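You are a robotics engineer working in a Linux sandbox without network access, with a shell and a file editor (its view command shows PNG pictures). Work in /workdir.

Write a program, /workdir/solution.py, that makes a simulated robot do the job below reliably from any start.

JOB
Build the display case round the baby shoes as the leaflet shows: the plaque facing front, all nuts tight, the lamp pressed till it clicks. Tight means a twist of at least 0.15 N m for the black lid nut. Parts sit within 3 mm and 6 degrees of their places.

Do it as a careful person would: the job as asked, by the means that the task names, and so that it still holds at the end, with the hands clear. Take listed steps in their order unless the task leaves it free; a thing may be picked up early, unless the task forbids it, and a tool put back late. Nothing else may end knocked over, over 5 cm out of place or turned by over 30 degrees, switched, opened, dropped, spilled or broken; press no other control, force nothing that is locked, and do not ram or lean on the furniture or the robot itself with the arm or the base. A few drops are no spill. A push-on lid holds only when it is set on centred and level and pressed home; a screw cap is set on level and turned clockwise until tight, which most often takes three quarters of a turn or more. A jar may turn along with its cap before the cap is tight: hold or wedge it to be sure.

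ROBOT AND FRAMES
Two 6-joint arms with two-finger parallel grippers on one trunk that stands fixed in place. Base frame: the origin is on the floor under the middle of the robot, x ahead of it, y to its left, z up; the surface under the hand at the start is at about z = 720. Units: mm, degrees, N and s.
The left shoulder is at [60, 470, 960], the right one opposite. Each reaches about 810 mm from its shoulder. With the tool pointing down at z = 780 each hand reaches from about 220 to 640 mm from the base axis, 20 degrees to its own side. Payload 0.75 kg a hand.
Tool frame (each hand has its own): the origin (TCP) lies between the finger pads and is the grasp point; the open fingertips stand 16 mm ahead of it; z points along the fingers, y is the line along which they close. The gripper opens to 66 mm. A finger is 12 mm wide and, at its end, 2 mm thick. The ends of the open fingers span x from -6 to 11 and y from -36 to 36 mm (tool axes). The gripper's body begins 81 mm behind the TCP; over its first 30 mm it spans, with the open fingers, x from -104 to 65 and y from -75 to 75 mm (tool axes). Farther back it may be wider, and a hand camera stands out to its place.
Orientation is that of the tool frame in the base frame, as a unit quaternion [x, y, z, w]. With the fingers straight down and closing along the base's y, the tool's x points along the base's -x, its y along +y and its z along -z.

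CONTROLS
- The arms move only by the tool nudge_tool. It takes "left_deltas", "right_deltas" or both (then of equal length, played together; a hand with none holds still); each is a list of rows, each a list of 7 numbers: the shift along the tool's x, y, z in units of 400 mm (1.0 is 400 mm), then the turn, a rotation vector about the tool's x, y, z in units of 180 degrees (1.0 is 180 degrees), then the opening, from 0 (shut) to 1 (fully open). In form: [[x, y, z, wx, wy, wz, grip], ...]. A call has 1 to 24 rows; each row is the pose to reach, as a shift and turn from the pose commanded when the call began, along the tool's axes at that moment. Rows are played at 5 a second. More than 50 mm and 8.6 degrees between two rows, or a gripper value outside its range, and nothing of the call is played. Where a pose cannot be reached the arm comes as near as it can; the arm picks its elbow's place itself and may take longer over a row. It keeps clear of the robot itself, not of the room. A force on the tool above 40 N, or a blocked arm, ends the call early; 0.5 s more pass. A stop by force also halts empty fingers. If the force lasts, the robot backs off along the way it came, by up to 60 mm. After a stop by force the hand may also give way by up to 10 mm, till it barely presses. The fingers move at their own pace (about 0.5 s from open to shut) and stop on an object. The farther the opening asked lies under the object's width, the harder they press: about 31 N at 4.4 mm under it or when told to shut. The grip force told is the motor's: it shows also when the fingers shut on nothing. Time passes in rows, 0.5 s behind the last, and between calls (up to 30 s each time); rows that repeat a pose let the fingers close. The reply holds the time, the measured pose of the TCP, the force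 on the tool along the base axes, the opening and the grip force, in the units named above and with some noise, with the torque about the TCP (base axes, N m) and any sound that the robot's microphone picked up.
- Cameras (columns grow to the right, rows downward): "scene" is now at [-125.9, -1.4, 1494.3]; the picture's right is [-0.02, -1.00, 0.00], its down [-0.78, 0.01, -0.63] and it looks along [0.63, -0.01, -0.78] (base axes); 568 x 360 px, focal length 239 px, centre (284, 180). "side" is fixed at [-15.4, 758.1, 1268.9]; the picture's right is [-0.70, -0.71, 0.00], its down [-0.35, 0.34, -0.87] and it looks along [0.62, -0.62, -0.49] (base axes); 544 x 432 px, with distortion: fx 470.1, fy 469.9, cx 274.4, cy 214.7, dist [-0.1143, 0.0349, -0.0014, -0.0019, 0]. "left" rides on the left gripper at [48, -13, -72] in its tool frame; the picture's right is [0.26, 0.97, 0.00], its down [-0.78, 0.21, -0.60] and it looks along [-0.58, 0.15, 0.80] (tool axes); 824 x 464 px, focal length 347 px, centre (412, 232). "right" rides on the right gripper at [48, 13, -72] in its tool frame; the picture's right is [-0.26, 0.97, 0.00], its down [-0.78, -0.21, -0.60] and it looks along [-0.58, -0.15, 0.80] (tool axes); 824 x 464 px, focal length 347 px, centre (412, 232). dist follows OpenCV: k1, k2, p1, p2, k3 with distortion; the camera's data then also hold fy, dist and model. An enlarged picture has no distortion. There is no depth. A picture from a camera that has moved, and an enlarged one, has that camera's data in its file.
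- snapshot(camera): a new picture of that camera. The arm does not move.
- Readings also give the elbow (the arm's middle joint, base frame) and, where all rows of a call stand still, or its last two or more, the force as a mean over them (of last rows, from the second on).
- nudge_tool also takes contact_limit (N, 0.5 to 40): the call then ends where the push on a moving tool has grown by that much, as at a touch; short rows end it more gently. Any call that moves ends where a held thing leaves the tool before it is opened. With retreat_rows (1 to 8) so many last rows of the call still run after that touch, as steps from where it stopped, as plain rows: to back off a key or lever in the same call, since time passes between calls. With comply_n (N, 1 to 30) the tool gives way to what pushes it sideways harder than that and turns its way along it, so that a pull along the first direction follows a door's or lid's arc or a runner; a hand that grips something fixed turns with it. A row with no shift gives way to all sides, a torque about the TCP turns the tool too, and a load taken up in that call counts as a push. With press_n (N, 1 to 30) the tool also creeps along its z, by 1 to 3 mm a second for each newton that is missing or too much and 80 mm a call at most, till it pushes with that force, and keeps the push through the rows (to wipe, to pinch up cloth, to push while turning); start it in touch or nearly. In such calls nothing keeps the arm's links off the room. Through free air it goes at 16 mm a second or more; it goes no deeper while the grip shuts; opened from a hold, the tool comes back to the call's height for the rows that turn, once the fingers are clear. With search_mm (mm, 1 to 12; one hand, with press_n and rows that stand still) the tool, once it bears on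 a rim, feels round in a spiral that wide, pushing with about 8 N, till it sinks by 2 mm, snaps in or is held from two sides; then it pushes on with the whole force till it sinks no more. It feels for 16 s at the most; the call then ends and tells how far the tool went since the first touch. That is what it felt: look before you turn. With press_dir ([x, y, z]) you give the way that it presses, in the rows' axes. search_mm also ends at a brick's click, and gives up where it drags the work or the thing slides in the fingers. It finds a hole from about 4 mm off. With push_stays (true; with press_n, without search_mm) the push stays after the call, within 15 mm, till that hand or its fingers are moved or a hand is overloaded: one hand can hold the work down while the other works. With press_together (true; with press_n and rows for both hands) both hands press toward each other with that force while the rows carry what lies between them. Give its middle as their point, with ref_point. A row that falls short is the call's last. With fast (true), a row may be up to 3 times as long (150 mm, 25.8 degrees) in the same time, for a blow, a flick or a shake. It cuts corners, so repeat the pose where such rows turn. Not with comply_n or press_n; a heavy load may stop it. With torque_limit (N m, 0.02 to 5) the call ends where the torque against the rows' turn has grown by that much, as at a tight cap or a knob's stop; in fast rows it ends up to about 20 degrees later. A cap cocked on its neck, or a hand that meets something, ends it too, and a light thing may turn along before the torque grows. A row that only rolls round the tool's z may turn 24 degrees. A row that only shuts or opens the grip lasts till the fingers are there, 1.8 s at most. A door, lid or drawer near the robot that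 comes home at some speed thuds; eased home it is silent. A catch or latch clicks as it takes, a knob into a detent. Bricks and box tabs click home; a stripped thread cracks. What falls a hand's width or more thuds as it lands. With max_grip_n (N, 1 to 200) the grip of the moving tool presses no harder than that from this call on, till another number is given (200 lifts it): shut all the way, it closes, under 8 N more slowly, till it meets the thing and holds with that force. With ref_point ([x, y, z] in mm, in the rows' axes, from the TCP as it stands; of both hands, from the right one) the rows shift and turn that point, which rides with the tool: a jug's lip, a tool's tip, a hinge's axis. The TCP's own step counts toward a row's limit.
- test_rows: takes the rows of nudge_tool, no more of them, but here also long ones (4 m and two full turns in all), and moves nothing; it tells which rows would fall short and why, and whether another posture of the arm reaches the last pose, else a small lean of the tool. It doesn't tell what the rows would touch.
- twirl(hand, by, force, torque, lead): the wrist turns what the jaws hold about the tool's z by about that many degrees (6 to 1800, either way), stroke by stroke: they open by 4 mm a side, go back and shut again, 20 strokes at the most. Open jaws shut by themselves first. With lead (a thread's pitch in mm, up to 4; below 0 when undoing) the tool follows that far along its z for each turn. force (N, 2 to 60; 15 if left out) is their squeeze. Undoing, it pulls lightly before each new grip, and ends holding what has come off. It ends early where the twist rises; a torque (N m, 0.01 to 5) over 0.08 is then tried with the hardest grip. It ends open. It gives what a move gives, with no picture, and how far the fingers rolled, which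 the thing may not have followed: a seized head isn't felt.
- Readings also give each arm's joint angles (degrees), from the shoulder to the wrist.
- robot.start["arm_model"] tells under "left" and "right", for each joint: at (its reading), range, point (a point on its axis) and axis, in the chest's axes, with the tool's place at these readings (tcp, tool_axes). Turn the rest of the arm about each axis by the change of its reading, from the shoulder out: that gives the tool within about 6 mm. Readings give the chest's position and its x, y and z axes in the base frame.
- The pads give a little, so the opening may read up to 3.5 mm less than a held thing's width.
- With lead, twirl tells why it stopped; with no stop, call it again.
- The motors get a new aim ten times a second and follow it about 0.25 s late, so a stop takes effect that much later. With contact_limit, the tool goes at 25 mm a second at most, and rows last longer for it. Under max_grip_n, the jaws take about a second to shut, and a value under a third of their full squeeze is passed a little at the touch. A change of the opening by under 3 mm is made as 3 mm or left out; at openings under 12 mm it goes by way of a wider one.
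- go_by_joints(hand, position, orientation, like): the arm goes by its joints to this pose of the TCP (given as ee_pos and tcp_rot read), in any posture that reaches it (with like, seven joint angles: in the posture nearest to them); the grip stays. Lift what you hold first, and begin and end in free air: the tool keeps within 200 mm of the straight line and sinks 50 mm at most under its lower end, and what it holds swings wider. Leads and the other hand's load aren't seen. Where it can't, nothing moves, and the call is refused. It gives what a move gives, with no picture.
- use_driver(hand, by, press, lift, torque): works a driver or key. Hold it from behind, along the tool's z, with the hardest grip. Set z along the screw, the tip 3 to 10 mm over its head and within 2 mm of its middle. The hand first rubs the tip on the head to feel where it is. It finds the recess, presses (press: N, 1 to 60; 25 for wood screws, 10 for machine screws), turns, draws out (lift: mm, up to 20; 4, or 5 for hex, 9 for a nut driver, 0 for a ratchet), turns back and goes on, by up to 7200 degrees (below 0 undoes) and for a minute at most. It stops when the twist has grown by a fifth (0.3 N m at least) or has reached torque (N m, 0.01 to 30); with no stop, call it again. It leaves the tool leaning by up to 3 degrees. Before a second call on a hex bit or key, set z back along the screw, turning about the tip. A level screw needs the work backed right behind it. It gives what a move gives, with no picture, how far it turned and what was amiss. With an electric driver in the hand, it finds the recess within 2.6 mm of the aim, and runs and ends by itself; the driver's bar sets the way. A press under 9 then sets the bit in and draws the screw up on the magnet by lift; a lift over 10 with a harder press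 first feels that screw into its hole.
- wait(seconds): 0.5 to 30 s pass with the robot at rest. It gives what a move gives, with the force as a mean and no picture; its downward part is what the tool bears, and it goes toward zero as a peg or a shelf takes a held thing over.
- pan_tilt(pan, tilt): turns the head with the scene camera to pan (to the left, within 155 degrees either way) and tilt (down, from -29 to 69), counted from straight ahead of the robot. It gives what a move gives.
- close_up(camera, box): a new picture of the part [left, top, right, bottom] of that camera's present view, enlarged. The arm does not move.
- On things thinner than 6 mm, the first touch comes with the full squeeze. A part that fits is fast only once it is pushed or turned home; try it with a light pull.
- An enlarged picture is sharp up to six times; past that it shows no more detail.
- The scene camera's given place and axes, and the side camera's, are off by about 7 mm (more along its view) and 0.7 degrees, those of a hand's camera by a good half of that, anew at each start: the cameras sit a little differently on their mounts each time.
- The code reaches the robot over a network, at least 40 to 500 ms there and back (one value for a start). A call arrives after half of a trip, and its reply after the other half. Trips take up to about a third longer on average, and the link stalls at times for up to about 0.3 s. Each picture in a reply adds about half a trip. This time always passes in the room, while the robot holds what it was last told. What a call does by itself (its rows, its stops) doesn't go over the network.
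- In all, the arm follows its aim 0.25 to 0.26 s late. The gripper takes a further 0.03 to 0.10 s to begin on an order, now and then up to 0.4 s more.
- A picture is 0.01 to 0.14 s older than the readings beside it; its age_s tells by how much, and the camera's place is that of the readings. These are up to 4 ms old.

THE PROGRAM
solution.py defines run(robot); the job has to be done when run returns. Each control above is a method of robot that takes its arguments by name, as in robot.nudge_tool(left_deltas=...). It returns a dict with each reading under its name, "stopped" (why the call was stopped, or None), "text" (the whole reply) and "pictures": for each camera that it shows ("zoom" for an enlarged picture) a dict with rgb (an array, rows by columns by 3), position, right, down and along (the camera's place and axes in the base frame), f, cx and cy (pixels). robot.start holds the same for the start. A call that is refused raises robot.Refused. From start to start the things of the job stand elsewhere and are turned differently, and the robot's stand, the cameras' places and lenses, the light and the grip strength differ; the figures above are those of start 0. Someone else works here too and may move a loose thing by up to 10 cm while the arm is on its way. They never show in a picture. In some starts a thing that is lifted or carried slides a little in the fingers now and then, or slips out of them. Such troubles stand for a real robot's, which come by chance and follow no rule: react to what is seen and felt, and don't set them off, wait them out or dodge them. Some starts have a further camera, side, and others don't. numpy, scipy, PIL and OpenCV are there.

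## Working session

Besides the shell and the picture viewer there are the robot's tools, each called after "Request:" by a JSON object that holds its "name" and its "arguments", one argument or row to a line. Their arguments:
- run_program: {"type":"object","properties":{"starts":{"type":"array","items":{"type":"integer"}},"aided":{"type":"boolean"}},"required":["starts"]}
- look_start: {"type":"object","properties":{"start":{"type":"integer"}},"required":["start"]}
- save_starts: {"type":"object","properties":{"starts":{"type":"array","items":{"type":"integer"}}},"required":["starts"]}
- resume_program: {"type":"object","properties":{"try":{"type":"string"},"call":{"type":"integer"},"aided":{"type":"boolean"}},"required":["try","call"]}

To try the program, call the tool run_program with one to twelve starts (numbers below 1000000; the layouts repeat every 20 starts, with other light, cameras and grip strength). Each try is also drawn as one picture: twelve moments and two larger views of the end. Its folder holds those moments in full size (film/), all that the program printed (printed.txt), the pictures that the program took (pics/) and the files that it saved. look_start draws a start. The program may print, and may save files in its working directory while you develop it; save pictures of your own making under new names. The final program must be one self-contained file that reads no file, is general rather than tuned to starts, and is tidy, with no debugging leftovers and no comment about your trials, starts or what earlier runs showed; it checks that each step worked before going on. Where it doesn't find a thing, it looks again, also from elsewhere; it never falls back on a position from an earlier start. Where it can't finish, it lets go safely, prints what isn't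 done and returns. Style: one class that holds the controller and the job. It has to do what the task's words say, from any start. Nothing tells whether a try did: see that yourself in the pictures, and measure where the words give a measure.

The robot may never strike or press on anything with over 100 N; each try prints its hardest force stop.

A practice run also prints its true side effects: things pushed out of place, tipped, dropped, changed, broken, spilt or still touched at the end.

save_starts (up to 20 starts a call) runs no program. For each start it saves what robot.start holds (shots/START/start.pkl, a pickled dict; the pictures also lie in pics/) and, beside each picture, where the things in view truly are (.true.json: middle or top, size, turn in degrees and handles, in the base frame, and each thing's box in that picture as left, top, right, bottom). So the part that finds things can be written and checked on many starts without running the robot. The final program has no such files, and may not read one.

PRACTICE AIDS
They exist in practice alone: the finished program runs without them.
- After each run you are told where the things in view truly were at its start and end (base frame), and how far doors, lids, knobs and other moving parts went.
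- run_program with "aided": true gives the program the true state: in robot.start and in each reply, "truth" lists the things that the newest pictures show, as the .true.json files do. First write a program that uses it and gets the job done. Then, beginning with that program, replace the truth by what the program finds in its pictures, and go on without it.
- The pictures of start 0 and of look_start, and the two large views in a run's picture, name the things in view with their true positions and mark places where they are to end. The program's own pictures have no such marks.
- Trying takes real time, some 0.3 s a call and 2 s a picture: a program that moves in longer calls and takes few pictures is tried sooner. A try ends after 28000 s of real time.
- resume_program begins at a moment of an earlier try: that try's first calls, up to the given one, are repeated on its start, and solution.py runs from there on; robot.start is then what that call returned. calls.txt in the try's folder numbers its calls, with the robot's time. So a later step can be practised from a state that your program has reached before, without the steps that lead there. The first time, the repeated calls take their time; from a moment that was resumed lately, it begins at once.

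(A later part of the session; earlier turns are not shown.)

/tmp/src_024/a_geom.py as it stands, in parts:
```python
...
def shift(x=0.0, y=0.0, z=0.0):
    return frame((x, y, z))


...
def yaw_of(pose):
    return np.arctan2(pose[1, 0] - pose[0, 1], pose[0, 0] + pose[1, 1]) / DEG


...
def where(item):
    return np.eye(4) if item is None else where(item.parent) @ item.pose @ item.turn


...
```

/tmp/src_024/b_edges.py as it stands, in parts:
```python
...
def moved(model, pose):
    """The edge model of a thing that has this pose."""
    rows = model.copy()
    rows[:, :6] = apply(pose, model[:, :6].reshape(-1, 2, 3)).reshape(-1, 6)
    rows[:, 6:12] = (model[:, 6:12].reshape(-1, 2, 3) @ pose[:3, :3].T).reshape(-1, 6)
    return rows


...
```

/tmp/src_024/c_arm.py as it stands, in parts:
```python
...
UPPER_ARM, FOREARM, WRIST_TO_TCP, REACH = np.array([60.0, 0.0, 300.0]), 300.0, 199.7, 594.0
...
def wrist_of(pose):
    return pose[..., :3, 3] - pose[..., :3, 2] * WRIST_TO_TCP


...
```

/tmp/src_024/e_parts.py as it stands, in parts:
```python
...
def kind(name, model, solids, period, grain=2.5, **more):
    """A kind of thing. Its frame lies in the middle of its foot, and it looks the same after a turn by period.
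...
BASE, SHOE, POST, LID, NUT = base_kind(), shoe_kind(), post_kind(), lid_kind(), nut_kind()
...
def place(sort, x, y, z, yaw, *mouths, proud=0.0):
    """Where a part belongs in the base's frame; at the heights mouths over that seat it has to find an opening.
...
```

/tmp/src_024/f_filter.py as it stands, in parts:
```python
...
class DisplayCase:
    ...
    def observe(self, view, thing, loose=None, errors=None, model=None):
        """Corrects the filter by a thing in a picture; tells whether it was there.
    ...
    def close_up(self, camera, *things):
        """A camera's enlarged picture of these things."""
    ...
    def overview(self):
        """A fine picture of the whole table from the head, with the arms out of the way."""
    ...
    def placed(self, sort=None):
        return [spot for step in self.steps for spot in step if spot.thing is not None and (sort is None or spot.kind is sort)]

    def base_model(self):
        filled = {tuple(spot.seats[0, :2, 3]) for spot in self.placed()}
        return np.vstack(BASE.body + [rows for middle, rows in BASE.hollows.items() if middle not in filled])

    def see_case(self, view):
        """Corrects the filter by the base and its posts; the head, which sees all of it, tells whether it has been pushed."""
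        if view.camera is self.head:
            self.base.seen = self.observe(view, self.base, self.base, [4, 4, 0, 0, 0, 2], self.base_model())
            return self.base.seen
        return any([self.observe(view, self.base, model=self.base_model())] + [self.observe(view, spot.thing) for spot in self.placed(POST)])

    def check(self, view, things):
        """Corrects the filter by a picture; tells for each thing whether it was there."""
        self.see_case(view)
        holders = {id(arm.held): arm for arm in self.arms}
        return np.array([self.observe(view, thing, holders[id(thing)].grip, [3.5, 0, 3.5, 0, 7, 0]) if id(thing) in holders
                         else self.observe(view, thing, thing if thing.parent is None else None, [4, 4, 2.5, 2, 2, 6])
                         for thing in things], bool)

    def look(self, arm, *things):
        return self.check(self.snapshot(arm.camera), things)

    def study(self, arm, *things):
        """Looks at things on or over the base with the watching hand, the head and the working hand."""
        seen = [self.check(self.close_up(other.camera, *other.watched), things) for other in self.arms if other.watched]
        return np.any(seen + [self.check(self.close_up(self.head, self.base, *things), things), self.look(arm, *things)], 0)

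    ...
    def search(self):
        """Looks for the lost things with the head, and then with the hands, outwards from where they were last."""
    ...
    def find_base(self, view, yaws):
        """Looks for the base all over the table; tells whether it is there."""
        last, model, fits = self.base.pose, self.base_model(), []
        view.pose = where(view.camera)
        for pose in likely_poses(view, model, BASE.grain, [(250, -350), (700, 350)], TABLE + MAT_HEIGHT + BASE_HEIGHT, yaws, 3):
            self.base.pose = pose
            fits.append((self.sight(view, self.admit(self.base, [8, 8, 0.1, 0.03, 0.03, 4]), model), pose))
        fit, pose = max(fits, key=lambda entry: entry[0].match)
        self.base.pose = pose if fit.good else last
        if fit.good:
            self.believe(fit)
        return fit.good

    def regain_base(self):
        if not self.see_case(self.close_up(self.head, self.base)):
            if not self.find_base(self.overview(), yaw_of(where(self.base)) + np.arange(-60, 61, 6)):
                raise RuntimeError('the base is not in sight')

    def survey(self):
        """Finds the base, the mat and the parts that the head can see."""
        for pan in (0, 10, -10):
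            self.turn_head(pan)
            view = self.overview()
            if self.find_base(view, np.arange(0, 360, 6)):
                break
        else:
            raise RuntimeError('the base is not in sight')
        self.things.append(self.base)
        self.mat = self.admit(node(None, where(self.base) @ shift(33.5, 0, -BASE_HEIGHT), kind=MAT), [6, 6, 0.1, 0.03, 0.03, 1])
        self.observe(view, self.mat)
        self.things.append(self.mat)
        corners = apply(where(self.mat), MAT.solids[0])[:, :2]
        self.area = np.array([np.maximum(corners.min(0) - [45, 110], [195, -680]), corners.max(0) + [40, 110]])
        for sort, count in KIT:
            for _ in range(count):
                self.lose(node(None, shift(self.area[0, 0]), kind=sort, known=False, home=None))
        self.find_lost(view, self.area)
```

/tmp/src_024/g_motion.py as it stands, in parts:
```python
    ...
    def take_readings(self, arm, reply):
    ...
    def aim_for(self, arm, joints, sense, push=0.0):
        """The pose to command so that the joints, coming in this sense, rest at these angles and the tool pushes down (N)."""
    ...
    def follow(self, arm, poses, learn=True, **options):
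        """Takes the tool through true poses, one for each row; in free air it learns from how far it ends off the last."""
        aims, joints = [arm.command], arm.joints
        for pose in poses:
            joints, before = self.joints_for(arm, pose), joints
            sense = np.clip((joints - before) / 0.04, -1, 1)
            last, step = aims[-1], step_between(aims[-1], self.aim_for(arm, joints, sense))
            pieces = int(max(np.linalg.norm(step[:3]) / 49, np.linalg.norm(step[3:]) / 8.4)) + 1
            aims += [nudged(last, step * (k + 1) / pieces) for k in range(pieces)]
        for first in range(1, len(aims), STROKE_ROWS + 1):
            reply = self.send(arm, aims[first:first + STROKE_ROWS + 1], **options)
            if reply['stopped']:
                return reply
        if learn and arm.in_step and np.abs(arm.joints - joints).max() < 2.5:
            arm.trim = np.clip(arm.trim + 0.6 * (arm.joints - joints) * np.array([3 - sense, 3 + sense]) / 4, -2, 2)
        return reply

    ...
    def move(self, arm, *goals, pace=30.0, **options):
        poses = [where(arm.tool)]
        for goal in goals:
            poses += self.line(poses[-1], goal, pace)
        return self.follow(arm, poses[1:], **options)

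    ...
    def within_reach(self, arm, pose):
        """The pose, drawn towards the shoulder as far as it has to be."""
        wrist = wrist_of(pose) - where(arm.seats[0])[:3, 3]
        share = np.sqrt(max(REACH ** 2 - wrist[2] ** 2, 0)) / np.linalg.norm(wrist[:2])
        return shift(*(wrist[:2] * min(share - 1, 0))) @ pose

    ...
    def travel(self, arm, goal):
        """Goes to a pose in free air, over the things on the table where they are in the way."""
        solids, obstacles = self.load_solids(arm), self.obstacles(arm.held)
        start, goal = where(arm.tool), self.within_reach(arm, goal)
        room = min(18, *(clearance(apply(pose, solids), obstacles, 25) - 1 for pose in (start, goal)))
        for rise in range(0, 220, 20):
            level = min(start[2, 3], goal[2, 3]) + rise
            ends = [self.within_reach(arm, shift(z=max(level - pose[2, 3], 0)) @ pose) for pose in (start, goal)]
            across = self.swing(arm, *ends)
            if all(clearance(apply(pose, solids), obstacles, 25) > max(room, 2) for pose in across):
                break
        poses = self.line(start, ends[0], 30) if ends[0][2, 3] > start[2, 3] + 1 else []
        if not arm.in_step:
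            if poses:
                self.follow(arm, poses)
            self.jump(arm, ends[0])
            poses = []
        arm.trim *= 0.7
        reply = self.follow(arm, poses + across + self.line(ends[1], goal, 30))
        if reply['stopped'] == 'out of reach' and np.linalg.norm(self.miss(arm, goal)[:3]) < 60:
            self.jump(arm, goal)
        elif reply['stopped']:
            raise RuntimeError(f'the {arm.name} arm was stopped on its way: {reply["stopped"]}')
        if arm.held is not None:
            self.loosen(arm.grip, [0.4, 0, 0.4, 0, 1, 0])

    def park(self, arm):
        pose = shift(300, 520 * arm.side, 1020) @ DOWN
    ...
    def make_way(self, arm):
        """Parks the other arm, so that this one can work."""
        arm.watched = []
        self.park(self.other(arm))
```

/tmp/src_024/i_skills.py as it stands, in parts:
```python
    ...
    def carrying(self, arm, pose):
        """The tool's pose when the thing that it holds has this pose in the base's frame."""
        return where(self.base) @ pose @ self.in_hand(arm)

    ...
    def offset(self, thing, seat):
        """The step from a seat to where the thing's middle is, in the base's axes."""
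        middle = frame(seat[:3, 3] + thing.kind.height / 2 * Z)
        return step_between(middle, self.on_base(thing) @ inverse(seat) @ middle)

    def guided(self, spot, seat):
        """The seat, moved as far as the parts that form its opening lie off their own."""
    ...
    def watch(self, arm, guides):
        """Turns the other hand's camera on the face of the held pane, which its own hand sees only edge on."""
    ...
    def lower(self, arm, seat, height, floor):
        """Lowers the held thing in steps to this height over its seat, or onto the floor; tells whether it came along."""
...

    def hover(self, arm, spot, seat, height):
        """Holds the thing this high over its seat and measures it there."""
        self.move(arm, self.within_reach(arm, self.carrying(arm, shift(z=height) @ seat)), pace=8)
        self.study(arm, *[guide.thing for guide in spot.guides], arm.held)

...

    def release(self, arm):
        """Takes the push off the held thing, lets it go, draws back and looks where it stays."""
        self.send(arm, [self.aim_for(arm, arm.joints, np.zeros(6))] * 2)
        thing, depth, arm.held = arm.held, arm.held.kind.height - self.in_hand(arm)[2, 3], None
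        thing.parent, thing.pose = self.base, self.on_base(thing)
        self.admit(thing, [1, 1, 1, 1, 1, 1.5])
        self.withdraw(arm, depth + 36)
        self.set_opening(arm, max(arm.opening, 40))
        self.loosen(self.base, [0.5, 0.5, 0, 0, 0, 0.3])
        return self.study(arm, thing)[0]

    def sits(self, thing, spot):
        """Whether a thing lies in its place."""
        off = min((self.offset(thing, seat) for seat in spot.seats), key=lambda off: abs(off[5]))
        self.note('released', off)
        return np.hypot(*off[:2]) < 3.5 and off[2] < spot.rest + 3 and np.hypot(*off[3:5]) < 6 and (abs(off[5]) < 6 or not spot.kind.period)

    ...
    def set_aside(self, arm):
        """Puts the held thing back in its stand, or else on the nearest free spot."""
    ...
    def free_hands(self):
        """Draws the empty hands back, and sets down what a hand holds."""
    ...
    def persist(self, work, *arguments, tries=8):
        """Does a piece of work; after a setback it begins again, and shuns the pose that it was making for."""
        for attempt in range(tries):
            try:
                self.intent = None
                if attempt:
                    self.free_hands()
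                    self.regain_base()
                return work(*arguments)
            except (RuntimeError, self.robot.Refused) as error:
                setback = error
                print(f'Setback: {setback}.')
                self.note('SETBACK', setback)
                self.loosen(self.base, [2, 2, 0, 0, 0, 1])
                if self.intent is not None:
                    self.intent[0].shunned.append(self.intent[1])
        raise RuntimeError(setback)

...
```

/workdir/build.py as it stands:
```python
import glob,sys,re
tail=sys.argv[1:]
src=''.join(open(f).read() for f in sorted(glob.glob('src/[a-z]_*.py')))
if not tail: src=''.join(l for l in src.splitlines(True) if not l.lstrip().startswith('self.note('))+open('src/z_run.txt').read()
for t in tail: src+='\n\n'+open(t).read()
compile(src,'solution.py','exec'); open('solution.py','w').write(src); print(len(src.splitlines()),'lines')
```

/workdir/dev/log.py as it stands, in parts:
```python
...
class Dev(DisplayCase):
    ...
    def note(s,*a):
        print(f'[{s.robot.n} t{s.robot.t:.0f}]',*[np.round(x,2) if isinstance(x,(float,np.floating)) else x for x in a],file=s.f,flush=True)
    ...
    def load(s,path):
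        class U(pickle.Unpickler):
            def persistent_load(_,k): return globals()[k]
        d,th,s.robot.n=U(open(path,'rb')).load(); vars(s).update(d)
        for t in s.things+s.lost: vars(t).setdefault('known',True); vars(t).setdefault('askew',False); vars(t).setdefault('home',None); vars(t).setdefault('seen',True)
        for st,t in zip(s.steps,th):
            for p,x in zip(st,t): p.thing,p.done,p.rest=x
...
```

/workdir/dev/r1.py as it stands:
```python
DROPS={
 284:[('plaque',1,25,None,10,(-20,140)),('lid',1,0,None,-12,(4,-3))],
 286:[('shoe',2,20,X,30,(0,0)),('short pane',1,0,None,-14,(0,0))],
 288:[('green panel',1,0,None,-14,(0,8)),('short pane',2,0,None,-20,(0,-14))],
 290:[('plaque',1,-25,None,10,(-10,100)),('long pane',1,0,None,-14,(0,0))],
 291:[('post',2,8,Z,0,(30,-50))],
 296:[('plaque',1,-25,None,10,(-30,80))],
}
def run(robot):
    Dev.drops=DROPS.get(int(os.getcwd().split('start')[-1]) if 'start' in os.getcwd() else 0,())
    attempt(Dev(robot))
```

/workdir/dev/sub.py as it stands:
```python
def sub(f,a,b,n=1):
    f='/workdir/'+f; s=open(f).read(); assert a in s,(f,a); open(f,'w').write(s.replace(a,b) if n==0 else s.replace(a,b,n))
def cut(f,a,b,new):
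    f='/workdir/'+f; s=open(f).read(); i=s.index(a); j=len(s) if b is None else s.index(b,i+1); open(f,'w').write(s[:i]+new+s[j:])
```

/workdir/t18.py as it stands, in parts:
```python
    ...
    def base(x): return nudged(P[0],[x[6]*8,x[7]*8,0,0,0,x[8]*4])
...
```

```bash
cd /workdir; for s in 320 323; do echo == $s; grep -vE "^\[[0-9]+ t[0-9]+\]      see" runs/024_start$s/log.txt | grep -B22 -A12 "SETBACK" | cut -c1-190; done
```

```text
== 320
[491 t648]   lower 46.35 [-0.9 -0.4 46.5  0.3  0.2 -0.1] F [-0.5, -0.3, 1.9]
[495 t651]   lower 34.14 [-0.5 -0.1 28.4  0.4 -1.  -0.1] F [0.3, 0.5, 1.4]
[499 t653]   lower 21.93 [-0.5 -0.7 28.3 -0.1  1.3 -0.1] F [-3.7, 3.4, 0.3]
[503 t656]   lower 16.93 [-0.1 -0.3 17.2  0.1 -0.3 -0.3] F [1.5, 0.1, 1.4]
[507 t658]   lower 9.71 [-0.3 -0.2  9.8  0.1  0.6  0.1] F [-1.4, 0.6, 2.2]
[511 t661]   lower -2.5 [ 0.1  0.4  0.9 -0.  -0.5 -0.1] F [0.1, -1.0, 4.7]
[511 t661] seated [ 0.1  0.4  0.9 -0.  -0.5 -0.1]
[518 t667] released [-0.8  0.3  0.1  0.9 -0.1 -0.1]
[518 t667] PLAN short pane [   0. -105.    0.] right tilt -20.0 hold [-15.    0.   58.9] cost 4.02  
[528 t688]   closed off [ 1.5  1.  -3.2 -0.2  0.1 -0. ] gap 3.0 force 30.3 [0.9 0.  0.3]
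[534 t700]   watch (array([ 25.8, 261.8,  85.5]), array([528.3, 159. , 928.8]))
[550 t713]   hop 0 aim [-0.  0.] landed [ 0.3 -0.3  3.1] F [-3.1, -4.1, 0.8] grip [ 2.  -0.1 -3.5  0.  -0.6  0.3]
[556 t718]   hop 1 aim [-0.1  0.4] landed [-1.1 -0.3  1.3] F [-0.7, -2.3, 0.1] grip [ 2.  -0.1 -3.4  0.1 -0.6  0.4]
[562 t722]   hop 0 aim [0. 0.] landed [-0.2  0.1  0.2] F [-5.6, -10.0, -0.9] grip [ 1.9 -0.1 -3.4  0.2 -0.5  0.4]
[566 t724]   lower 58.26 [-1.  -0.9 56.  -0.   0.  -0.1] F [-3.2, -3.8, 1.3]
[570 t727]   lower 46.1 [-0.8 -0.4 46.3 -0.2  0.1  0.2] F [0.4, 1.5, 2.7]
[574 t730]   lower 33.95 [-1.  -0.6 33.1 -0.1  0.1  0.1] F [1.5, 1.6, 1.7]
[578 t732]   lower 21.8 [-0.8 -0.6 18.8 -0.3  0.2  0.1] F [-2.0, -2.3, 1.2]
[582 t735]   lower 9.65 [-0.6 -0.3  8.1 -0.4  0.3  0. ] F [-0.5, -0.9, 1.4]
[586 t737]   lower -2.5 [ 0.3  0.7  0.6 -0.2 -0.1 -0.1] F [-1.0, 0.6, 6.7]
[586 t737] seated [ 0.3  0.7  0.6 -0.2 -0.1 -0.1]
[593 t744] released [ 0.2  2.1  3.4 -2.3  0.  -0.3]
[593 t744] SETBACK the short pane does not sit in its place
[596 t748] PLAN short pane [   0. -105.    0.] left tilt -30.0 hold [ 0.   0.  59.5] cost 1.89  
[605 t765]   closed off [ 0.7  2.9 -1.  -0.4  0.3 -0.4] gap 4.0 force 30.0 [3.8 0.  2.2]
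[610 t769]   watch (array([  42.4, -205.3,   58.2]), array([ 522.2, -130.5,  910.5]))
[626 t783]   hop 0 aim [0. 0.] landed [-1.4 -0.7 -1. ] F [-2.8, 4.0, 0.2] grip [ 1.9  0.3  2.   0.4 -0.2 -0.3]
[632 t787]   hop 0 aim [-0.  0.] landed [0.2 0.9 0.2] F [-5.7, 9.6, -0.9] grip [ 1.9  0.3  1.8  0.2 -0.2 -0.2]
[636 t790]   lower 58.2 [-0.3 -0.9 53.7  0.3  0.3  0.3] F [1.2, -1.9, 0.5]
[640 t792]   lower 46.06 [-0.1  0.  46.2 -0.2 -0.5  0.2] F [6.4, -9.3, -1.9]
[644 t795]   lower 33.92 [-0.5  0.4 31.   0.2  0.2  0.1] F [-5.7, 6.9, 0.8]
[648 t797]   lower 21.78 [ 0.3 -0.  20.9  0.1 -0.   0.1] F [0.4, 0.1, 2.3]
[652 t800]   lower 9.64 [ 0.5 -0.2  8.   0.1  0.   0.2] F [-0.2, 0.0, 2.1]
[656 t802]   lower -2.5 [ 0.9 -0.4  0.6 -0.1 -0.1  0.1] F [-0.4, -1.4, 4.5]
[656 t802] seated [ 0.9 -0.4  0.6 -0.1 -0.1  0.1]
== 323
[501 t652]   lower 58.92 [ 0.1  0.1 60.6  0.2 -0.4  0.2] F [1.2, 0.7, 1.4]
[505 t655]   lower 46.64 [ 0.  -0.  48.3  0.  -0.2  0. ] F [0.1, 0.9, 2.1]
[509 t658]   lower 34.35 [ 0.1  0.1 36.   0.1 -0.2  0.1] F [0.7, 1.6, 1.3]
[513 t661]   lower 22.07 [ 0.3  0.1 22.9  0.  -0.2  0. ] F [0.7, 0.4, 2.1]
[517 t663]   lower 9.78 [-0.  -0.2 10.3 -0.1  0.  -0. ] F [0.2, -0.9, 1.7]
[521 t666]   lower -2.5 [ 0.5  0.2 -0.5 -0.1 -0.1  0.1] F [1.0, 0.3, 6.0]
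[521 t666] seated [ 0.5  0.2 -0.5 -0.1 -0.1  0.1]
[528 t672] released [ 0.7  0.4 -0.4  0.   0.  -0.1]
[528 t672] PLAN long pane [-70.   0.   0.] right tilt 5.0 hold [ 0.   0.  57.5] cost 0.46  
[536 t688]   closed off [-0.1 -0.1 -1.3 -0.  -0.1 -0.1] gap 3.0 force 29.0 [0.8 0.  0.1]
[541 t694]   watch (array([ 48.2, 256.9,  89.1]), array([199.6,  45.7, 934. ]))
[557 t708]   hop 0 aim [0. 0.] landed [-0.2 -1.4 -3.3] F [2.7, 3.7, 0.5] grip [ 0.8 -0.  -1.   0.2 -0.3  0. ]
[563 t713]   hop 0 aim [0. 0.] landed [0.7 1.9 2.7] F [-6.5, -9.0, -0.9] grip [ 0.3 -0.  -1.7  0.1 -0.2 -0. ]
[569 t717]   hop 1 aim [0. 0.] landed [-0.5  1.4  1.1] F [-4.9, -8.1, -0.7] grip [-0.  -0.  -1.9  0.1 -0.4 -0.1]
[573 t720]   lower 58.33 [-1.3  1.8 57.6 -0.2 -0.1  0. ] F [-4.2, -6.4, 0.0]
[577 t723]   lower 46.17 [-0.9  2.2 48.4  0.2 -0.2  0. ] F [0.8, 1.4, 1.6]
[581 t726]   lower 34.0 [-0.9  2.2 35.4  0.3 -0.3 -0.1] F [1.7, 3.6, 2.7]
[585 t728]   lower 21.83 [-0.8  2.4 23.9  0.2 -0.3 -0.1] F [0.4, 1.4, 2.6]
[589 t731]   lower 9.67 [-0.7  2.8 10.8  0.4 -0.5 -0.1] F [1.5, 3.6, 1.5]
[593 t734]   lower -2.5 [-1.   2.8  0.4  0.2 -0.2  0.1] F [-2.8, -1.4, 2.9]
[593 t734] seated [-1.   2.8  0.4  0.2 -0.2  0.1]
[600 t740] released [-0.6  4.9 -0.4  1.2 -0.   0.7]
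[600 t740] SETBACK the long pane does not sit in its place
[603 t745] PLAN long pane [-70.   0.   0.] left tilt 5.0 hold [ 0.   0.  57.5] cost 0.33  
[611 t760]   closed off [ 0.4  0.5  0.6 -0.   0.   0. ] gap 3.0 force 28.8 [2.  0.  0.2]
[616 t764]   watch (array([-41.6, 258.4,  88.3]), array([207.5, -28. , 925.5]))
[632 t778]   hop 0 aim [-0. -0.] landed [ 0.1  1.6 -2.6] F [-1.7, 2.7, -1.0] grip [-5.3  0.1 -0.3 -0.1 -1.  -0.1]
[638 t782]   hop 0 aim [-0. -0.] landed [-0.7 -0.4  1.2] F [-6.6, 10.0, -1.4] grip [-5.6  0.1 -0.3 -0.  -1.1 -0.2]
[642 t785]   lower 59.34 [-0.4 -0.2 60.8 -0.  -0.1  0.1] F [0.9, -1.7, 2.2]
[646 t788]   lower 46.97 [-1.  -1.5 46.4 -0.2 -0.  -0. ] F [-1.4, 1.1, 1.3]
[650 t790]   lower 34.6 [-0.9 -0.5 35.3 -0.2 -0.  -0.3] F [1.7, -2.3, 1.4]
[654 t793]   lower 22.23 [-0.5 -1.3 22.4 -0.2  0.   0. ] F [0.9, -1.3, 1.3]
[658 t796]   lower 9.87 [-0.4 -1.6 11.2 -0.2  0.1 -0. ] F [0.2, -1.9, 1.9]
[662 t799]   lower -2.5 [ 0.2 -1.   0.3 -0.3  0.1 -0.2] F [3.3, -4.5, 8.4]
[662 t799] seated [ 0.2 -1.   0.3 -0.3  0.1 -0.2]
```

```bash
cd /workdir; for s in 321 326 329 324; do echo == $s; grep -E -B5 -A1 "SETBACK" runs/024_start$s/log.txt | cut -c1-150; grep -E "found" runs/024_start$s/log.txt | tail -n +19 | cut -c1-130; done; grep -E "found (shoe|green)" runs/024_start326/log.txt | cut -c1-120
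```

```text
== 321
[792 t991]      see right nut ok m0.79 n97 [ 0.1  0.6 -0.2  0.4  0.6 -0.5] sd [0.2 0.3 0.4 0.5 0.5 0.9]
[794 t993]      see right base NO m0.45 n61 [-0.   0.5  0.3  0.1 -0.2 -0.1] sd [0.2 0.2 0.6 0.2 0.1 0.1]
[794 t993]      see right post ok m0.61 n84 [ 0.   0.2 -0.5 -0.  -0.  -0.1] sd [0.2 0.4 0.5 0.2 0.1 0.2]
[794 t993]      see right post ok m0.72 n51 [-0.2 -0.3 -0.3  0.  -0.  -0.1] sd [0.3 0.7 0.8 0.3 0.2 0.3]
[794 t993]      see right nut ok m0.77 n102 [-0.1  0.3 -0.   0.3  0.5 -0.8] sd [0.1 0.2 0.3 0.4 0.4 0.9]
[799 t998] SETBACK the fingers do not get round the nut
[801 t999]      see scene base ok m0.60 n99 [-0.4  0.1  0.6 -0.  -0.1 -0.1] sd [0.3 0.1 0.5 0.1 0.1 0.1]
== 326
[30 t54]      see right fingers ok m0.98 n74 [ 0.1  0.  -0.4 -0.1  0.  -0.3] sd [0.1 0.  0.1 0.1 0.1 0.1]
[30 t54]      see right fingers ok m0.91 n119 [ 0.4  0.  -0.5 -0.4 -0.3 -1.1] sd [0.1 0.  0.2 0.1 0.1 0.3]
[30 t54]      see right fingers ok m0.88 n74 [-0.1  0.   0.1 -0.1  0.  -0.1] sd [0.  0.  0.1 0.1 0.1 0.1]
[30 t54] PLAN shoe [32. 26. -3.] right tilt -20.0 hold [ 0.   0.  15.9] cost 1.59  
[33 t61]      see right shoe NO m0.25 n66 [ -4.3 -13.8   5.1   2.9  -1.2  -0.9] sd [0.3 0.3 0.7 0.5 0.7 0.3]
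[33 t61] SETBACK the shoe is not where it was
[35 t62]      see scene base ok m0.86 n325 [ 1.4 -0.2 -1.9  0.   0.2  0. ] sd [0.2 0.  0.3 0.  0.1 0. ]
--
[305 t363]      see right base ok m0.72 n22 [-0.3  0.6 -0.1  0.1  0.   0.1] sd [0.5 0.4 0.7 0.1 0.2 0.1]
[305 t363]      see right post ok m0.95 n151 [ 0.6  0.1 -0.9 -0.1 -0.  -0.3] sd [0.4 0.3 0.2 0.2 0.2 0.3]
[305 t363] released [ 1.   0.5  0.4 -0.1 -0.  -0.1]
[305 t363] PLAN green panel [70.  0.  0.] right tilt -25.0 hold [ 0.   0.  59.3] cost 1.8  
[308 t370]      see right green panel NO m0.58 n59 [ 0.6 -4.8 -1.2  2.  -0.4  1. ] sd [0.6 2.2 0.9 1.7 0.9 0.1]
[308 t370] SETBACK the green panel is not where it was
[310 t371]      see scene base ok m0.79 n121 [ 0.5 -0.1 -0.8  0.   0.   0.1] sd [0.3 0.1 0.4 0.1 0.1 0.1]
[43 t66] found shoe [ -48.  -285.1  -22. ] [-0.  0.  1.] [ 1.  -0.1  0. ] scene 0.84 50.2 False
[318 t375] found green panel [ 170.2 -270.4  -21.9] [-0.  0.  1.] [-1. -0. -0.] scene 0.82 50.27 False
== 329
[138 t211]      see right plaque ok m0.83 n47 [ 0.3  0.2 -0.1 -0.2 -0.3 -0.3] sd [0.3 0.3 0.6 0.6 0.6 0.2]
[138 t211] released [ 0.7  0.2 -0.1  0.3 -0.  -0.3]
[138 t211] PLAN cube [ 28. -71.  -8.] right tilt -10.0 hold [ 0.  0. 18.] cost 0.92  
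[140 t216]      see right cube ok m0.67 n89 [-1.1  0.4 -1.5  1.3  1.3 -0.5] sd [0.1 0.1 0.5 0.3 0.3 0.3]
[142 t217]      see right cube NO m0.48 n89 [-0.   1.3  2.2  2.4 -2.6 -0.3] sd [0.1 0.5 0.3 1.2 0.3 0.3]
[142 t217] SETBACK the cube is not where it was
[144 t219]      see scene base ok m0.82 n230 [ 0.4  0.  -0.6 -0.   0.1  0. ] sd [0.2 0.  0.3 0.1 0.1 0. ]
[152 t222] found cube [ 100.2 -407.4  -21.7] [-0.  0.  1.] [-0.7  0.7 -0. ] scene 0.82 38.2 False
== 324
[826 t1230]      see left base NO m0.08 n10 [-0.   0.4 -0.   0.   0.  -0. ] sd [0.9 0.3 0.9 0.2 0.2 0.2]
[826 t1230]      see left post ok m0.49 n45 [-0.4 -0.1 -0.2 -0.  -0.  -0.1] sd [0.3 0.4 1.1 0.3 0.2 0.3]
[826 t1230]      see left nut ok m0.69 n99 [ 0.1  0.5  0.2  1.  -1.2 -1.1] sd [0.1 0.1 0.4 0.5 0.5 1. ]
[826 t1230] PLAN nut [ -70.  -105.    81.5] left tilt -10.0 hold [0.  0.  8.5] cost 2.43  
[828 t1235]      see left nut NO m0.06 n87 [ 2.2  0.4 -1.7  0.1  0.7  0. ] sd [0.5 0.4 1.4 2.  2.  1. ]
[828 t1235] SETBACK the nut is not where it was
[830 t1237]      see scene base ok m0.77 n94 [-0.8 -0.   1.2  0.  -0.  -0. ] sd [0.3 0.1 0.5 0.1 0.1 0.1]
[838 t1240] found nut [-47.6 258.6 -22. ] [ 0. -0.  1.] [0. 1. 0.] scene 0.95 33.75 False
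[11 t5] found shoe [ -72.  -235.7  -22. ] [-0.  0.  1.] [1. 0. 0.] scene 0.83 48.84 False
[11 t5] found shoe [   5.9 -235.7  -22. ] [-0.  0.  1.] [1. 0. 0.] scene 0.82 47.99 False
[11 t5] found green panel [ 179.4 -273.5  -31.8] [-0.  0.  1.] [-1.  0. -0.] scene 0.79 48.28 False
[43 t66] found shoe [ -48.  -285.1  -22. ] [-0.  0.  1.] [ 1.  -0.1  0. ] scene 0.84 50.2 False
[318 t375] found green panel [ 170.2 -270.4  -21.9] [-0.  0.  1.] [-1. -0. -0.] scene 0.82 50.27 False
```

```bash
cd /workdir; grep -c "see scene base ok" runs/024*/log.txt | awk -F: '{s+=$2} END{print s}'; grep "see scene base NO" runs/024*/log.txt runs/022*/log.txt | grep -v start334 | cut -c6-110 | head -30; python3 - <<'E'
import re,glob
import numpy as np
# large grip pivots during hops
for f in sorted(glob.glob('/workdir/runs/02[124]_*/log.txt')):
    cur=None; out=[]
    for l in open(f):
        m=re.search(r'PLAN ([a-z ]+) \[',l)
        if m: cur=m[1]
        m=re.match(r'\[(\d+).* hop (\d+) .*grip \[([^\]]*)\]',l)
        if m:
            g=np.array(m[3].split(),float)
            if abs(g[4])>5: out.append((cur,int(m[1]),int(m[2]),float(g[4])))
    if out: print(f[-20:-8],out[:8])
E
```

```text
1337
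024_start332/log.txt:[262 t422]      see scene base NO m0.53 n10 [-0.1 -0.4  0.1  0.  -0.   0.2] sd [0.7 
022_start291/log.txt:[188 t260]      see scene base NO m0.09 n154 [ 1.3 -1.9 -0.3 -0.   0.  -0.1] sd [0.6
022_start291/log.txt:[191 t263]      see scene base NO m0.09 n176 [ 4.  -7.2 -0.2  0.   0.  -2.9] sd [0.5
022_start291/log.txt:[194 t265]      see scene base NO m0.09 n189 [13.5 -5.4  0.  -0.   0.   0.1] sd [0.5
022_start291/log.txt:[198 t268]      see scene base NO m0.10 n175 [10.2 -7.4  0.3  0.  -0.  -2.2] sd [0.5
022_start291/log.txt:[202 t278]      see scene base NO m0.10 n189 [ 7.7 -4.7 -0.4  0.   0.  -1.2] sd [0.5
022_start291/log.txt:[205 t281]      see scene base NO m0.08 n174 [ 7.7 -0.8 -0.6  0.   0.  -1.5] sd [0.5
022_start291/log.txt:[209 t285]      see scene base NO m0.10 n174 [ 6.  -7.9 -0.6 -0.   0.  -3.1] sd [0.5
022_start291/log.txt:[212 t290]      see scene base NO m0.11 n187 [14.8 -3.8 -0.1 -0.   0.   0.4] sd [0.5
022_start291/log.txt:[215 t292]      see scene base NO m0.13 n187 [13.7 -7.7 -0.   0.   0.   1.6] sd [0.5
022_start291/log.txt:[222 t300]      see scene base NO m0.09 n184 [-3.6 -3.  -1.5  0.  -0.   3.9] sd [0.4
022_start291/log.txt:[224 t300]      see scene base NO m0.09 n188 [ 2.4 -6.  -0.5  0.  -0.   1.9] sd [0.5
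021_start261 [('lid', 668, 11, -5.4), ('lid', 674, 0, -5.4), ('lid', 677, 1, -5.4), ('lid', 680, 2, -5.4), ('lid', 685, 3, -6.7), ('lid', 688, 4, -6.7), ('lid', 691, 5, -6.7), ('lid', 694, 6, -6.7)]
022_start280 [('short pane', 545, 0, -5.3), ('short pane', 551, 1, -5.2), ('short pane', 557, 2, -5.3), ('short pane', 563, 0, -5.1)]
024_start327 [('cube', 129, 0, 10.9)]
024_start329 [('nut', 976, 0, -5.6)]
024_start334 [('lamp', 1129, 3, 14.8), ('lamp', 1139, 0, 40.8), ('lamp', 1149, 0, 67.3)]
024_start336 [('lamp', 1037, 3, 15.6)]
024_start337 [('nut', 984, 0, 5.2)]
```

```bash
cd /workdir; cat src/c_arm.py; python3 - <<'E'
import pickle,numpy as np
np.set_printoptions(precision=1,suppress=True,linewidth=200)
for m in pickle.load(open('/workdir/runs/024_start334/moves.pkl','rb')):
    if 1126<m['n']<1142: print(m['n'],'want',m['want'],'got',m['got'],'miss',m['miss'],m['k'])
E
```

```text
# ---------------------------------------------------------------- arm and gripper

UPPER_ARM, FOREARM, WRIST_TO_TCP, REACH = np.array([60.0, 0.0, 300.0]), 300.0, 199.7, 594.0
LINKS = [shift(), shift(), frame(UPPER_ARM), shift(z=200), shift(z=FOREARM - 200), shift(z=70), shift(z=WRIST_TO_TCP - 70)]
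JOINT_AXES = [Z, Y, Y, Z, Y, Z]
JOINT_RANGES = np.array([[-170, 170], [-100, 67], [25, 155], [-165, 165], [12, 121], [-168, 168]])
# How far each joint's seat, and last the tool's, may lie from its drawing (mm and degrees).
SEAT_ERRORS = np.array([[12, 12, 6, 0.4, 0.4, 2.5], [1, 1, 1, 0.2, 1.2, 0.2], [0.6, 0.6, 1, 0.2, 1.2, 0.2],
                        [0.7, 0.7, 0.7, 0.2, 0.3, 3.0], [0.7, 0.7, 0.7, 0.2, 2.5, 0.2], [0.7, 0.7, 0.5, 0.2, 0.2, 3.5],
                        [0.6, 0.6, 0.6, 0.3, 0.3, 0.3]])
# What is left of the tool's error beyond these, and changes from one posture to the next.
POSTURE_ERROR = np.array([0.7, 0.7, 0.7, 0.2, 0.2, 0.2])
# How far friction lets each joint trail its aim (degrees).
FRICTION_BAND = np.array([0.24, 0.65, 0.42, 0.13, 0.08, 0.24])
# How firmly each joint's motor holds its aim (N m a degree).
STIFFNESS = np.array([1.2, 4.1, 3.9, 1.0, 2.4, 0.25])
DOWN, OPEN, STROKE_ROWS = spin(Y, 180), 66.0, 20
PAD = np.array([3.5, 0.0, 11.0])
HAND_BODY = np.vstack([wedge((-33, 33, -76, 76, -112), (-33, 33, -76, 76, -80)),
                       wedge((-106, 0, -26, 26, -172), (-106, 0, -26, 26, -100)),
                       wedge((-35, 35, -32, 32, -235), (-35, 35, -32, 32, -112))])


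def forward(shoulder, joints):
    """The tool's pose, as the arm reads it, at these joint angles (degrees)."""
    pose = frame(shoulder)
    for link, axis, angle in zip(LINKS, JOINT_AXES, joints):
        pose = pose @ link @ spin(axis, angle)
    return pose @ LINKS[6]


def wrist_of(pose):
    return pose[..., :3, 3] - pose[..., :3, 2] * WRIST_TO_TCP


def backward(shoulder, pose):
    """The joint angles, elbow up, for one tool pose or many; beyond reach the arm is stretched towards it."""
    x, y, z = (wrist_of(pose) - shoulder).T
    upper, crank = np.linalg.norm(UPPER_ARM), np.arctan2(UPPER_ARM[0], UPPER_ARM[2])
    bend = np.arccos(np.clip((x * x + y * y + z * z - upper ** 2 - FOREARM ** 2) / (2 * upper * FOREARM), -1, 1))
    heading = np.arctan2(y, x)
    lean = np.arctan2(np.hypot(x, y), z) - np.arctan2(FOREARM * np.sin(bend), upper + FOREARM * np.cos(bend))
    forearm = Rotation.from_euler('ZY', np.array([heading, lean + bend]).T).as_matrix()
    rest = np.swapaxes(forearm, -1, -2) @ pose[..., :3, :3]
    return np.array([heading, lean - crank, bend + crank, np.arctan2(rest[..., 1, 2], rest[..., 0, 2]),
                     np.arccos(np.clip(rest[..., 2, 2], -1, 1)), np.arctan2(rest[..., 2, 1], -rest[..., 2, 0])]).T / DEG


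def sag(joints):
    """How far the arm's weight bends each joint (degrees)."""
    upper, fore, twist, wrist = np.array([joints[1] + 11.3, joints[1] + joints[2], joints[3], joints[4]]) * DEG
    hand = np.sin(fore) * np.cos(wrist) + np.cos(fore) * np.sin(wrist) * np.cos(twist)
    beyond_elbow = np.sin(fore) + 0.3 * hand
    return np.array([0, 0.65 * (np.sin(upper) + beyond_elbow), 0.63 * beyond_elbow, 0, 0.23 * hand, 0])


def hand_solids(gap, side):
    """The gripper at this opening, in the tool's frame; side is where its camera sits along y."""
    inner, middle = gap / 2, 13 * side
    finger = np.vstack([wedge((-21.5, 21.5, inner + 3, inner + 25, -40), (-2.5, 10, inner, inner + 2, 16.3)),
                        wedge((-24, 24, inner + 4, inner + 25, -80), (-29, 29, inner + 3, inner + 25.5, -40))])
    camera = wedge((33, 69, middle - 13, middle + 13, -98), (43, 69, middle - 13, middle + 13, -67))
    return np.vstack([finger, finger * [1, -1, 1], camera, HAND_BODY])


def finger_edges(gap):
    """The fingers' outline as the hand's camera sees it."""
    rows = []
    for side in (1, -1):
        corners = np.array([[7.5, 0.04, 16.1], [-1.04, -0.11, 16.1], [9.1, 0.32, 16.1], [20.43, 24.84, -40], [-20.88, 5.37, -40]])
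        near, far, outer, outer_root, far_root = (corners + [0, gap / 2, 0]) * [1, side, 1]
        for start, end, first, last, facing in ((outer, outer_root, 0.03, 0.7, side), (far, far_root, 0.03, 0.9, -side),
                                                (near, far, 0.1, 0.9, -side)):
            rows.append(edges([start + (end - start) * first], [start + (end - start) * last], facing * Y, facing * Y, DARK, ALWAYS, DARK))
    return np.vstack(rows)
1127 want [ -56.5   50.6   51.5  -16.8   50.  -144.6] got [ -56.5   50.7   51.4  -16.5   50.3 -145.2] miss [-0.5  0.6 -0.7] 4
1130 want [ -58.4   69.5   11.3   -6.    83.5 -155.5] got [ -58.6   65.5   17.9   -5.7   79.3 -155.4] miss [-3.9  6.4  7.8] 4
1131 want [ -58.4   69.9   11.3   -6.    83.1 -155.5] got [ -58.5   69.3   11.3   -6.    82.2 -155.6] miss [-3.8  5.2  6.8] 4
1134 want [ -60.2   55.8   33.8   -0.3   85.2 -157.9] got [ -60.    56.    33.8   -0.2   84.3 -158. ] miss [ 4.2 -0.8 -2.5] 9
1137 want [ -61.6   68.7   11.3    4.8  108.1 -159.2] got [ -61.8   66.9   13.9    4.8  107.2 -159.6] miss [-42.6  82.6  -6.5] 1
1138 want [ -61.6   68.9   11.3    4.8  107.9 -159.2] got [ -61.8   66.9   14.3    4.8  106.8 -159.7] miss [-42.5  82.4  -5.6] 1
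1139 want [ -61.6   69.4   11.3    4.8  107.3 -159.2] got [ -61.7   68.2   11.3    4.8  108.3 -159.5] miss [-42.1  82.    2.1] 4
1140 want [ -61.6   70.    11.3    4.8  106.8 -159.1] got [ -61.7   66.8   14.2    4.8  106.4 -159.7] miss [-41.3  80.2   8.7] 17
1141 want [ -61.6   70.4   11.3    4.8  106.3 -159.1] got [ -61.5   68.1   11.3    4.9  106.6 -159.4] miss [-36.8  77.1  14.8] 17
```

```bash
cd /workdir; python3 - <<'E'
import pickle,numpy as np,glob
np.set_printoptions(precision=1,suppress=True,linewidth=200)
for f in sorted(glob.glob('/workdir/runs/02[1-4]*/moves.pkl')):
    M=pickle.load(open(f,'rb')); L=[(m['n'],round(m['want'][2]),m['held'],round(float(np.linalg.norm(m['miss'])))) for m in M if m['want'][2]<24]
    if L: print(f[-22:-10],len(L),L[:8])
E
```

```text
023_start319 108 [(448, 11, 'cube', 36), (449, 11, 'cube', 45), (450, 11, 'cube', 51), (451, 11, 'cube', 42), (452, 11, 'cube', 51), (453, 11, 'cube', 57), (454, 11, 'cube', 49), (455, 11, 'cube', 43)]
024_start334 11 [(1130, 11, 'lamp', 11), (1131, 11, 'lamp', 9), (1137, 11, 'lamp', 93), (1138, 11, 'lamp', 93), (1139, 11, 'lamp', 92), (1140, 11, 'lamp', 91), (1141, 11, 'lamp', 87), (1147, 11, 'lamp', 153)]
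024_start336 2 [(1038, 11, 'lamp', 20), (1039, 11, 'lamp', 20)]
```

```bash
cd /workdir; python3 - <<'E'
exec(open('dev/sub.py').read())
cut('src/f_filter.py','    def check(self','    def look(self','''    def check(self, view, things):
        """Corrects the filter by a picture; tells for each thing whether it was there.

        A held thing may have slid in the fingers, but the head is too far away to tell that of a small one.
        """
        self.see_case(view)
        grips = {id(arm.held): arm.grip for arm in self.arms if arm.held and not (view.camera is self.head and arm.held.kind.tumbles)}
        return np.array([self.observe(view, thing, grips[id(thing)], [3.5, 0, 3.5, 0, 7, 0]) if id(thing) in grips
                         else self.observe(view, thing, thing if thing.parent is None else None, [4, 4, 2.5, 2, 2, 6])
                         for thing in things], bool)

''')
sub('src/f_filter.py','''        """Looks for the base all over the table; tells whether it is there."""
        last, model, fits = self.base.pose, self.base_model(), []
        view.pose = where(view.camera)
''','''        """Looks all over the table for the base with what stands on it; tells whether it is there."""
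        parts = [moved(spot.kind.mark, spot.seats[0]) for sort in (POST, LID, NUT) for spot in self.placed(sort)]
        last, model, fits = self.base.pose, np.vstack([self.base_model()] + parts), []
        view.pose = where(view.camera)
''')
cut('src/f_filter.py','    def regain_base','    def survey','''    def regain_base(self):
        """Looks for the base where it was, and failing that elsewhere; tells whether it is found."""
        return (self.see_case(self.close_up(self.head, self.base))
                or self.find_base(self.overview(), yaw_of(where(self.base)) + np.arange(-60, 61, 6)))

''')
sub('src/g_motion.py','''        aims, joints = [arm.command], arm.joints
        for pose in poses:
''','''        if np.linalg.norm(wrist_of(poses[-1]) - where(arm.seats[0])[:3, 3]) > REACH + 14:
            raise RuntimeError(f'the {arm.name} arm does not reach that far')
        aims, joints = [arm.command], arm.joints
        for pose in poses:
''')
cut('src/i_skills.py','    def hover(','    def release(','''    def draw_up(self, arm, seat, height):
        """Lifts the held thing straight up, as out of an opening, if it is well below this height over its seat."""
        rise = height - self.offset(arm.held, seat)[2]
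        if rise > 6:
            self.move(arm, self.within_reach(arm, shift(z=rise) @ where(arm.tool)), pace=8, learn=False)

    def measure(self, arm, spot):
        """Looks at the held thing and its place."""
        self.study(arm, *[guide.thing for guide in spot.guides], arm.held)
        if spot.mouths and not self.base.seen:
            raise RuntimeError('the base is not where it was')

    def hover(self, arm, spot, seat, height):
        """Holds the thing this high over its seat and measures it there."""
        self.draw_up(arm, seat, height - 4)
        self.move(arm, self.within_reach(arm, self.carrying(arm, shift(z=height) @ seat)), pace=8)
        self.measure(arm, spot)

    def feed(self, arm, spot, seat):
        """Brings the held thing from above its seat down through each opening."""
        thing, by_ends = arm.held, len(spot.guides) == 2
        if by_ends:
            self.watch(arm, [guide.thing for guide in spot.guides])
        self.hover(arm, spot, seat, spot.depth + (16 if by_ends else 10))
        if not spot.mouths and not self.lower(arm, seat, -2.5, 4):
            raise RuntimeError(f'something is in the way of the {thing.kind.name}')
        for mouth, height in zip(spot.mouths, [mouth + 5 for mouth in spot.mouths[1:]] + [spot.rest - 2.5]):
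            for attempt in range(4):
                if attempt or by_ends or mouth < spot.depth:
                    self.hover(arm, spot, seat, mouth + 8)
                feel_in = self.feel_in_by_ends if by_ends else self.feel_in_level
                if feel_in(arm, self.guided(spot, seat), mouth) and self.lower(arm, seat, height, spot.rest):
                    break
                if not by_ends and abs(self.offset(thing, seat)[2] - mouth) < 4:
                    mouth = self.offset(thing, seat)[2]
            else:
                raise RuntimeError(f'the {thing.kind.name} does not go in')
        self.note('seated', self.offset(thing, seat))

    def insert(self, arm, spot, seat):
        """Brings the held thing into its seat, or else leaves it held clear above."""
        self.intent = arm, self.carrying(arm, seat)
        self.travel(arm, self.carrying(arm, shift(z=spot.depth + 30) @ seat))
        self.measure(arm, spot)
        try:
            self.feed(arm, spot, seat)
        except RuntimeError:
            if arm.held is not None:
                self.draw_up(arm, seat, spot.depth + 18)
            raise

''')
sub('src/i_skills.py','''            if arm.held is not None:
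                self.make_way(arm)
                self.set_aside(arm)''','''            if arm.held is not None:
                self.make_way(arm)
                self.regain_base()
                self.set_aside(arm)''')
sub('src/i_skills.py','''                    self.free_hands()
                    self.regain_base()
''','''                    self.free_hands()
                    if not self.regain_base():
                        raise RuntimeError('the base is not in sight')
''')
sub('src/i_skills.py','''        """Whether a thing lies in its place."""
        off = min((self.offset(thing, seat) for seat in spot.seats), key=lambda off: abs(off[5]))
        self.note('released', off)
        return np.hypot(*off[:2]) < 3.5 and''','''        """Whether a thing lies in its place; a pane that is in line with its grooves cannot be off along them."""
        off = min((self.offset(thing, seat) for seat in spot.seats), key=lambda off: abs(off[5]))
        self.note('released', off)
        aside = abs(off[:2] @ spot.seats[0, :2, 1]) if spot.kind.pane else np.hypot(*off[:2])
        return aside < 3.5 and''')
E
grep -nE "^\[[0-9]+ t[0-9]+\] (SETBACK|PLAN|found|DROP|FAIL|seated|released)" runs/023_start319/log.txt | sed -n '/PLAN cube/,/PLAN post/p' | cut -c1-150 | head -20;  grep -E "^\[4(2[0-9]|3[0-9]|4[0-9]) " runs/023_start319/log.txt | grep -E "cube|hop|lower|closed" | cut -c1-170
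```

```text
185:[399 t801] PLAN cube [ 28. -71.  -8.] right tilt 15.0 hold [ 0.   0.  18.5] cost 2.08  
190:[408 t818] DROP cube [ 305.  -298.2  754.6] [-0.  0.  1.]
191:[408 t818] SETBACK dropped on purpose
194:[419 t827] found cube [-152.7 -345.6  -31.8] [-0.  0.  1.] [-0.9  0.4 -0. ] scene 0.85 42.1
195:[419 t827] PLAN cube [ 28. -71.  -8.] right tilt 20.0 hold [ 0.   0.  18.9] cost 2.24  
302:[580 t1000] SETBACK the cube does not go in
326:[599 t1023] seated [ 3.5  2.7 -0.6  0.4 -0.1  0.4]
332:[606 t1028] PLAN cube [ 28. -71.  -8.] right tilt 10.0 hold [ 0.  0. 18.] cost 1.27  
337:[615 t1038] SETBACK the fingers do not get round the cube
339:[617 t1040] PLAN cube [ 28. -71.  -8.] right tilt 5.0 hold [ 0.   0.  17.5] cost 1.52  
364:[649 t1078] seated [ 1.3  0.6 -0.5 -0.  -0.4  0.1]
369:[655 t1083] released [ 0.9  0.4 -0.5  0.3 -0.9  0.1]
370:[655 t1083] PLAN post [  70.  -105.    -5.2] right tilt -35.0 hold [ 0.   0.  72.8] cost 3.58  
[421 t834]      see right cube ok m0.75 n102 [ 0.6 -0.6 -3.9 -0.3 -0.6  1.2] sd [0.1 0.2 0.4 0.3 0.3 0.3]
[423 t836]      see right cube ok m0.63 n114 [ 0.1 -1.6 -2.1 -0.  -0.3  0.1] sd [0.1 0.2 0.2 0.2 0.2 0.2]
[426 t840]   closed off [ 1.4 -0.6 -0.8  0.2 -0.2 -0.1] gap 22.8 force 32.9 [0. 0. 0.]
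[428 t841]      see right cube NO m0.45 n99 [ 0.1 -2.1 -1.6  1.4 -0.2  0.3] sd [0.1 0.2 0.1 0.2 0.2 0.3]
[430 t846]      see scene cube NO m0.21 n18 [ 0.1  4.   0.5  7.   0.1 -0.3] sd [ 0.8  8.7 10.6  1.9  1.3  1.1]
[431 t846]      see right cube NO m0.38 n94 [ 0.  -1.6 -1.5  2.  -0.2  0.2] sd [0.1 0.2 0.2 0.2 0.3 0.3]
[433 t848]      see scene cube NO m0.35 n16 [ 0.3 -2.3 -2.1  0.6  0.1 -0.1] sd [ 0.6  8.7 10.7  1.6  0.9  1.1]
[434 t848]      see right cube NO m0.36 n97 [ 0.2 -1.1  0.2 -0.2 -0.3  0.7] sd [0.1 0.2 0.2 0.2 0.2 0.3]
[437 t852]   hop 0 aim [0. 0.] landed [0.3 0.6 3.5] F [-4.5, -4.6, 5.6] grip [ 1.4  0.  -0.8  0.  -0.2  0. ]
[440 t855]   hop 1 aim [-0.1 -0.2] landed [0.2 0.3 1.2] F [-6.6, -8.0, 3.2] grip [ 1.4  0.  -0.8  0.  -0.2  0. ]
[441 t857]   lower -2.5 [ 0.3  0.4  3.9 -0.  -0.2  0.1] F [-4.9, -4.0, 7.5]
[443 t858]      see scene cube NO m0.33 n11 [ 0.4 -2.2 -2.   0.6  0.4 -0.2] sd [ 0.7  9.6 11.1  6.9  1.3  1.3]
[444 t858]      see right cube ok m0.50 n58 [  0.8 -10.5   8.2 -26.9  -0.3   0.1] sd [0.2 0.6 0.2 0.7 0.6 0.4]
[444 t858]   lower -7.5 [  5.8   0.9   7.7   0.5 -26.7   0.1] F [-5.9, -8.9, 8.7]
[446 t861]      see scene cube ok m0.78 n27 [ 0.5 13.1  1.  -0.  -0.2 -0.1] sd [0.6 6.4 7.5 1.2 0.9 0.7]
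[447 t861]      see right cube ok m0.59 n62 [ 0.1 -1.5 -0.6  1.9  0.9 -0.9] sd [0.2 0.3 0.3 0.5 0.5 0.3]
```

```bash
cd /workdir; cat > dev/r3.py <<'E'
def run(robot):
    job=Dev(robot); job.load('/workdir/runs/024_start334/ck1100.pkl'); job.survey=lambda:None; job.calibrate=lambda a:None; job.clear_site=lambda:None
    for a in job.arms:
        job.take_readings(a,robot.start); a.in_step=a.parked=False; a.command=job.aim_for(a,a.joints,np.zeros(6)); a.opening=a.gap
    attempt(job)
E
python3 build.py dev/log.py dev/r1.py; python3 dev/fake.py -100 -200 2; python3 build.py dev/log.py dev/r3.py; sed -n 1160,1166p runs/024_start334/calls.txt | cut -c1-100
```

```text
2129 lines
[1006 t1153]   press 20 [11.1 -0.5 29.4  0.2  3.6 -0. ] [0, 0, 0] clicks 6
[1010 t1162] END cpu 48.62
The display case is built.
2123 lines
1160 1773.2 s close_up
1161 1778.0 s nudge_tool
1162 1778.2 s snapshot
1163 1780.0 s nudge_tool
1164 1780.2 s close_up
1165 1784.9 s nudge_tool
1166 1785.2 s snapshot
```

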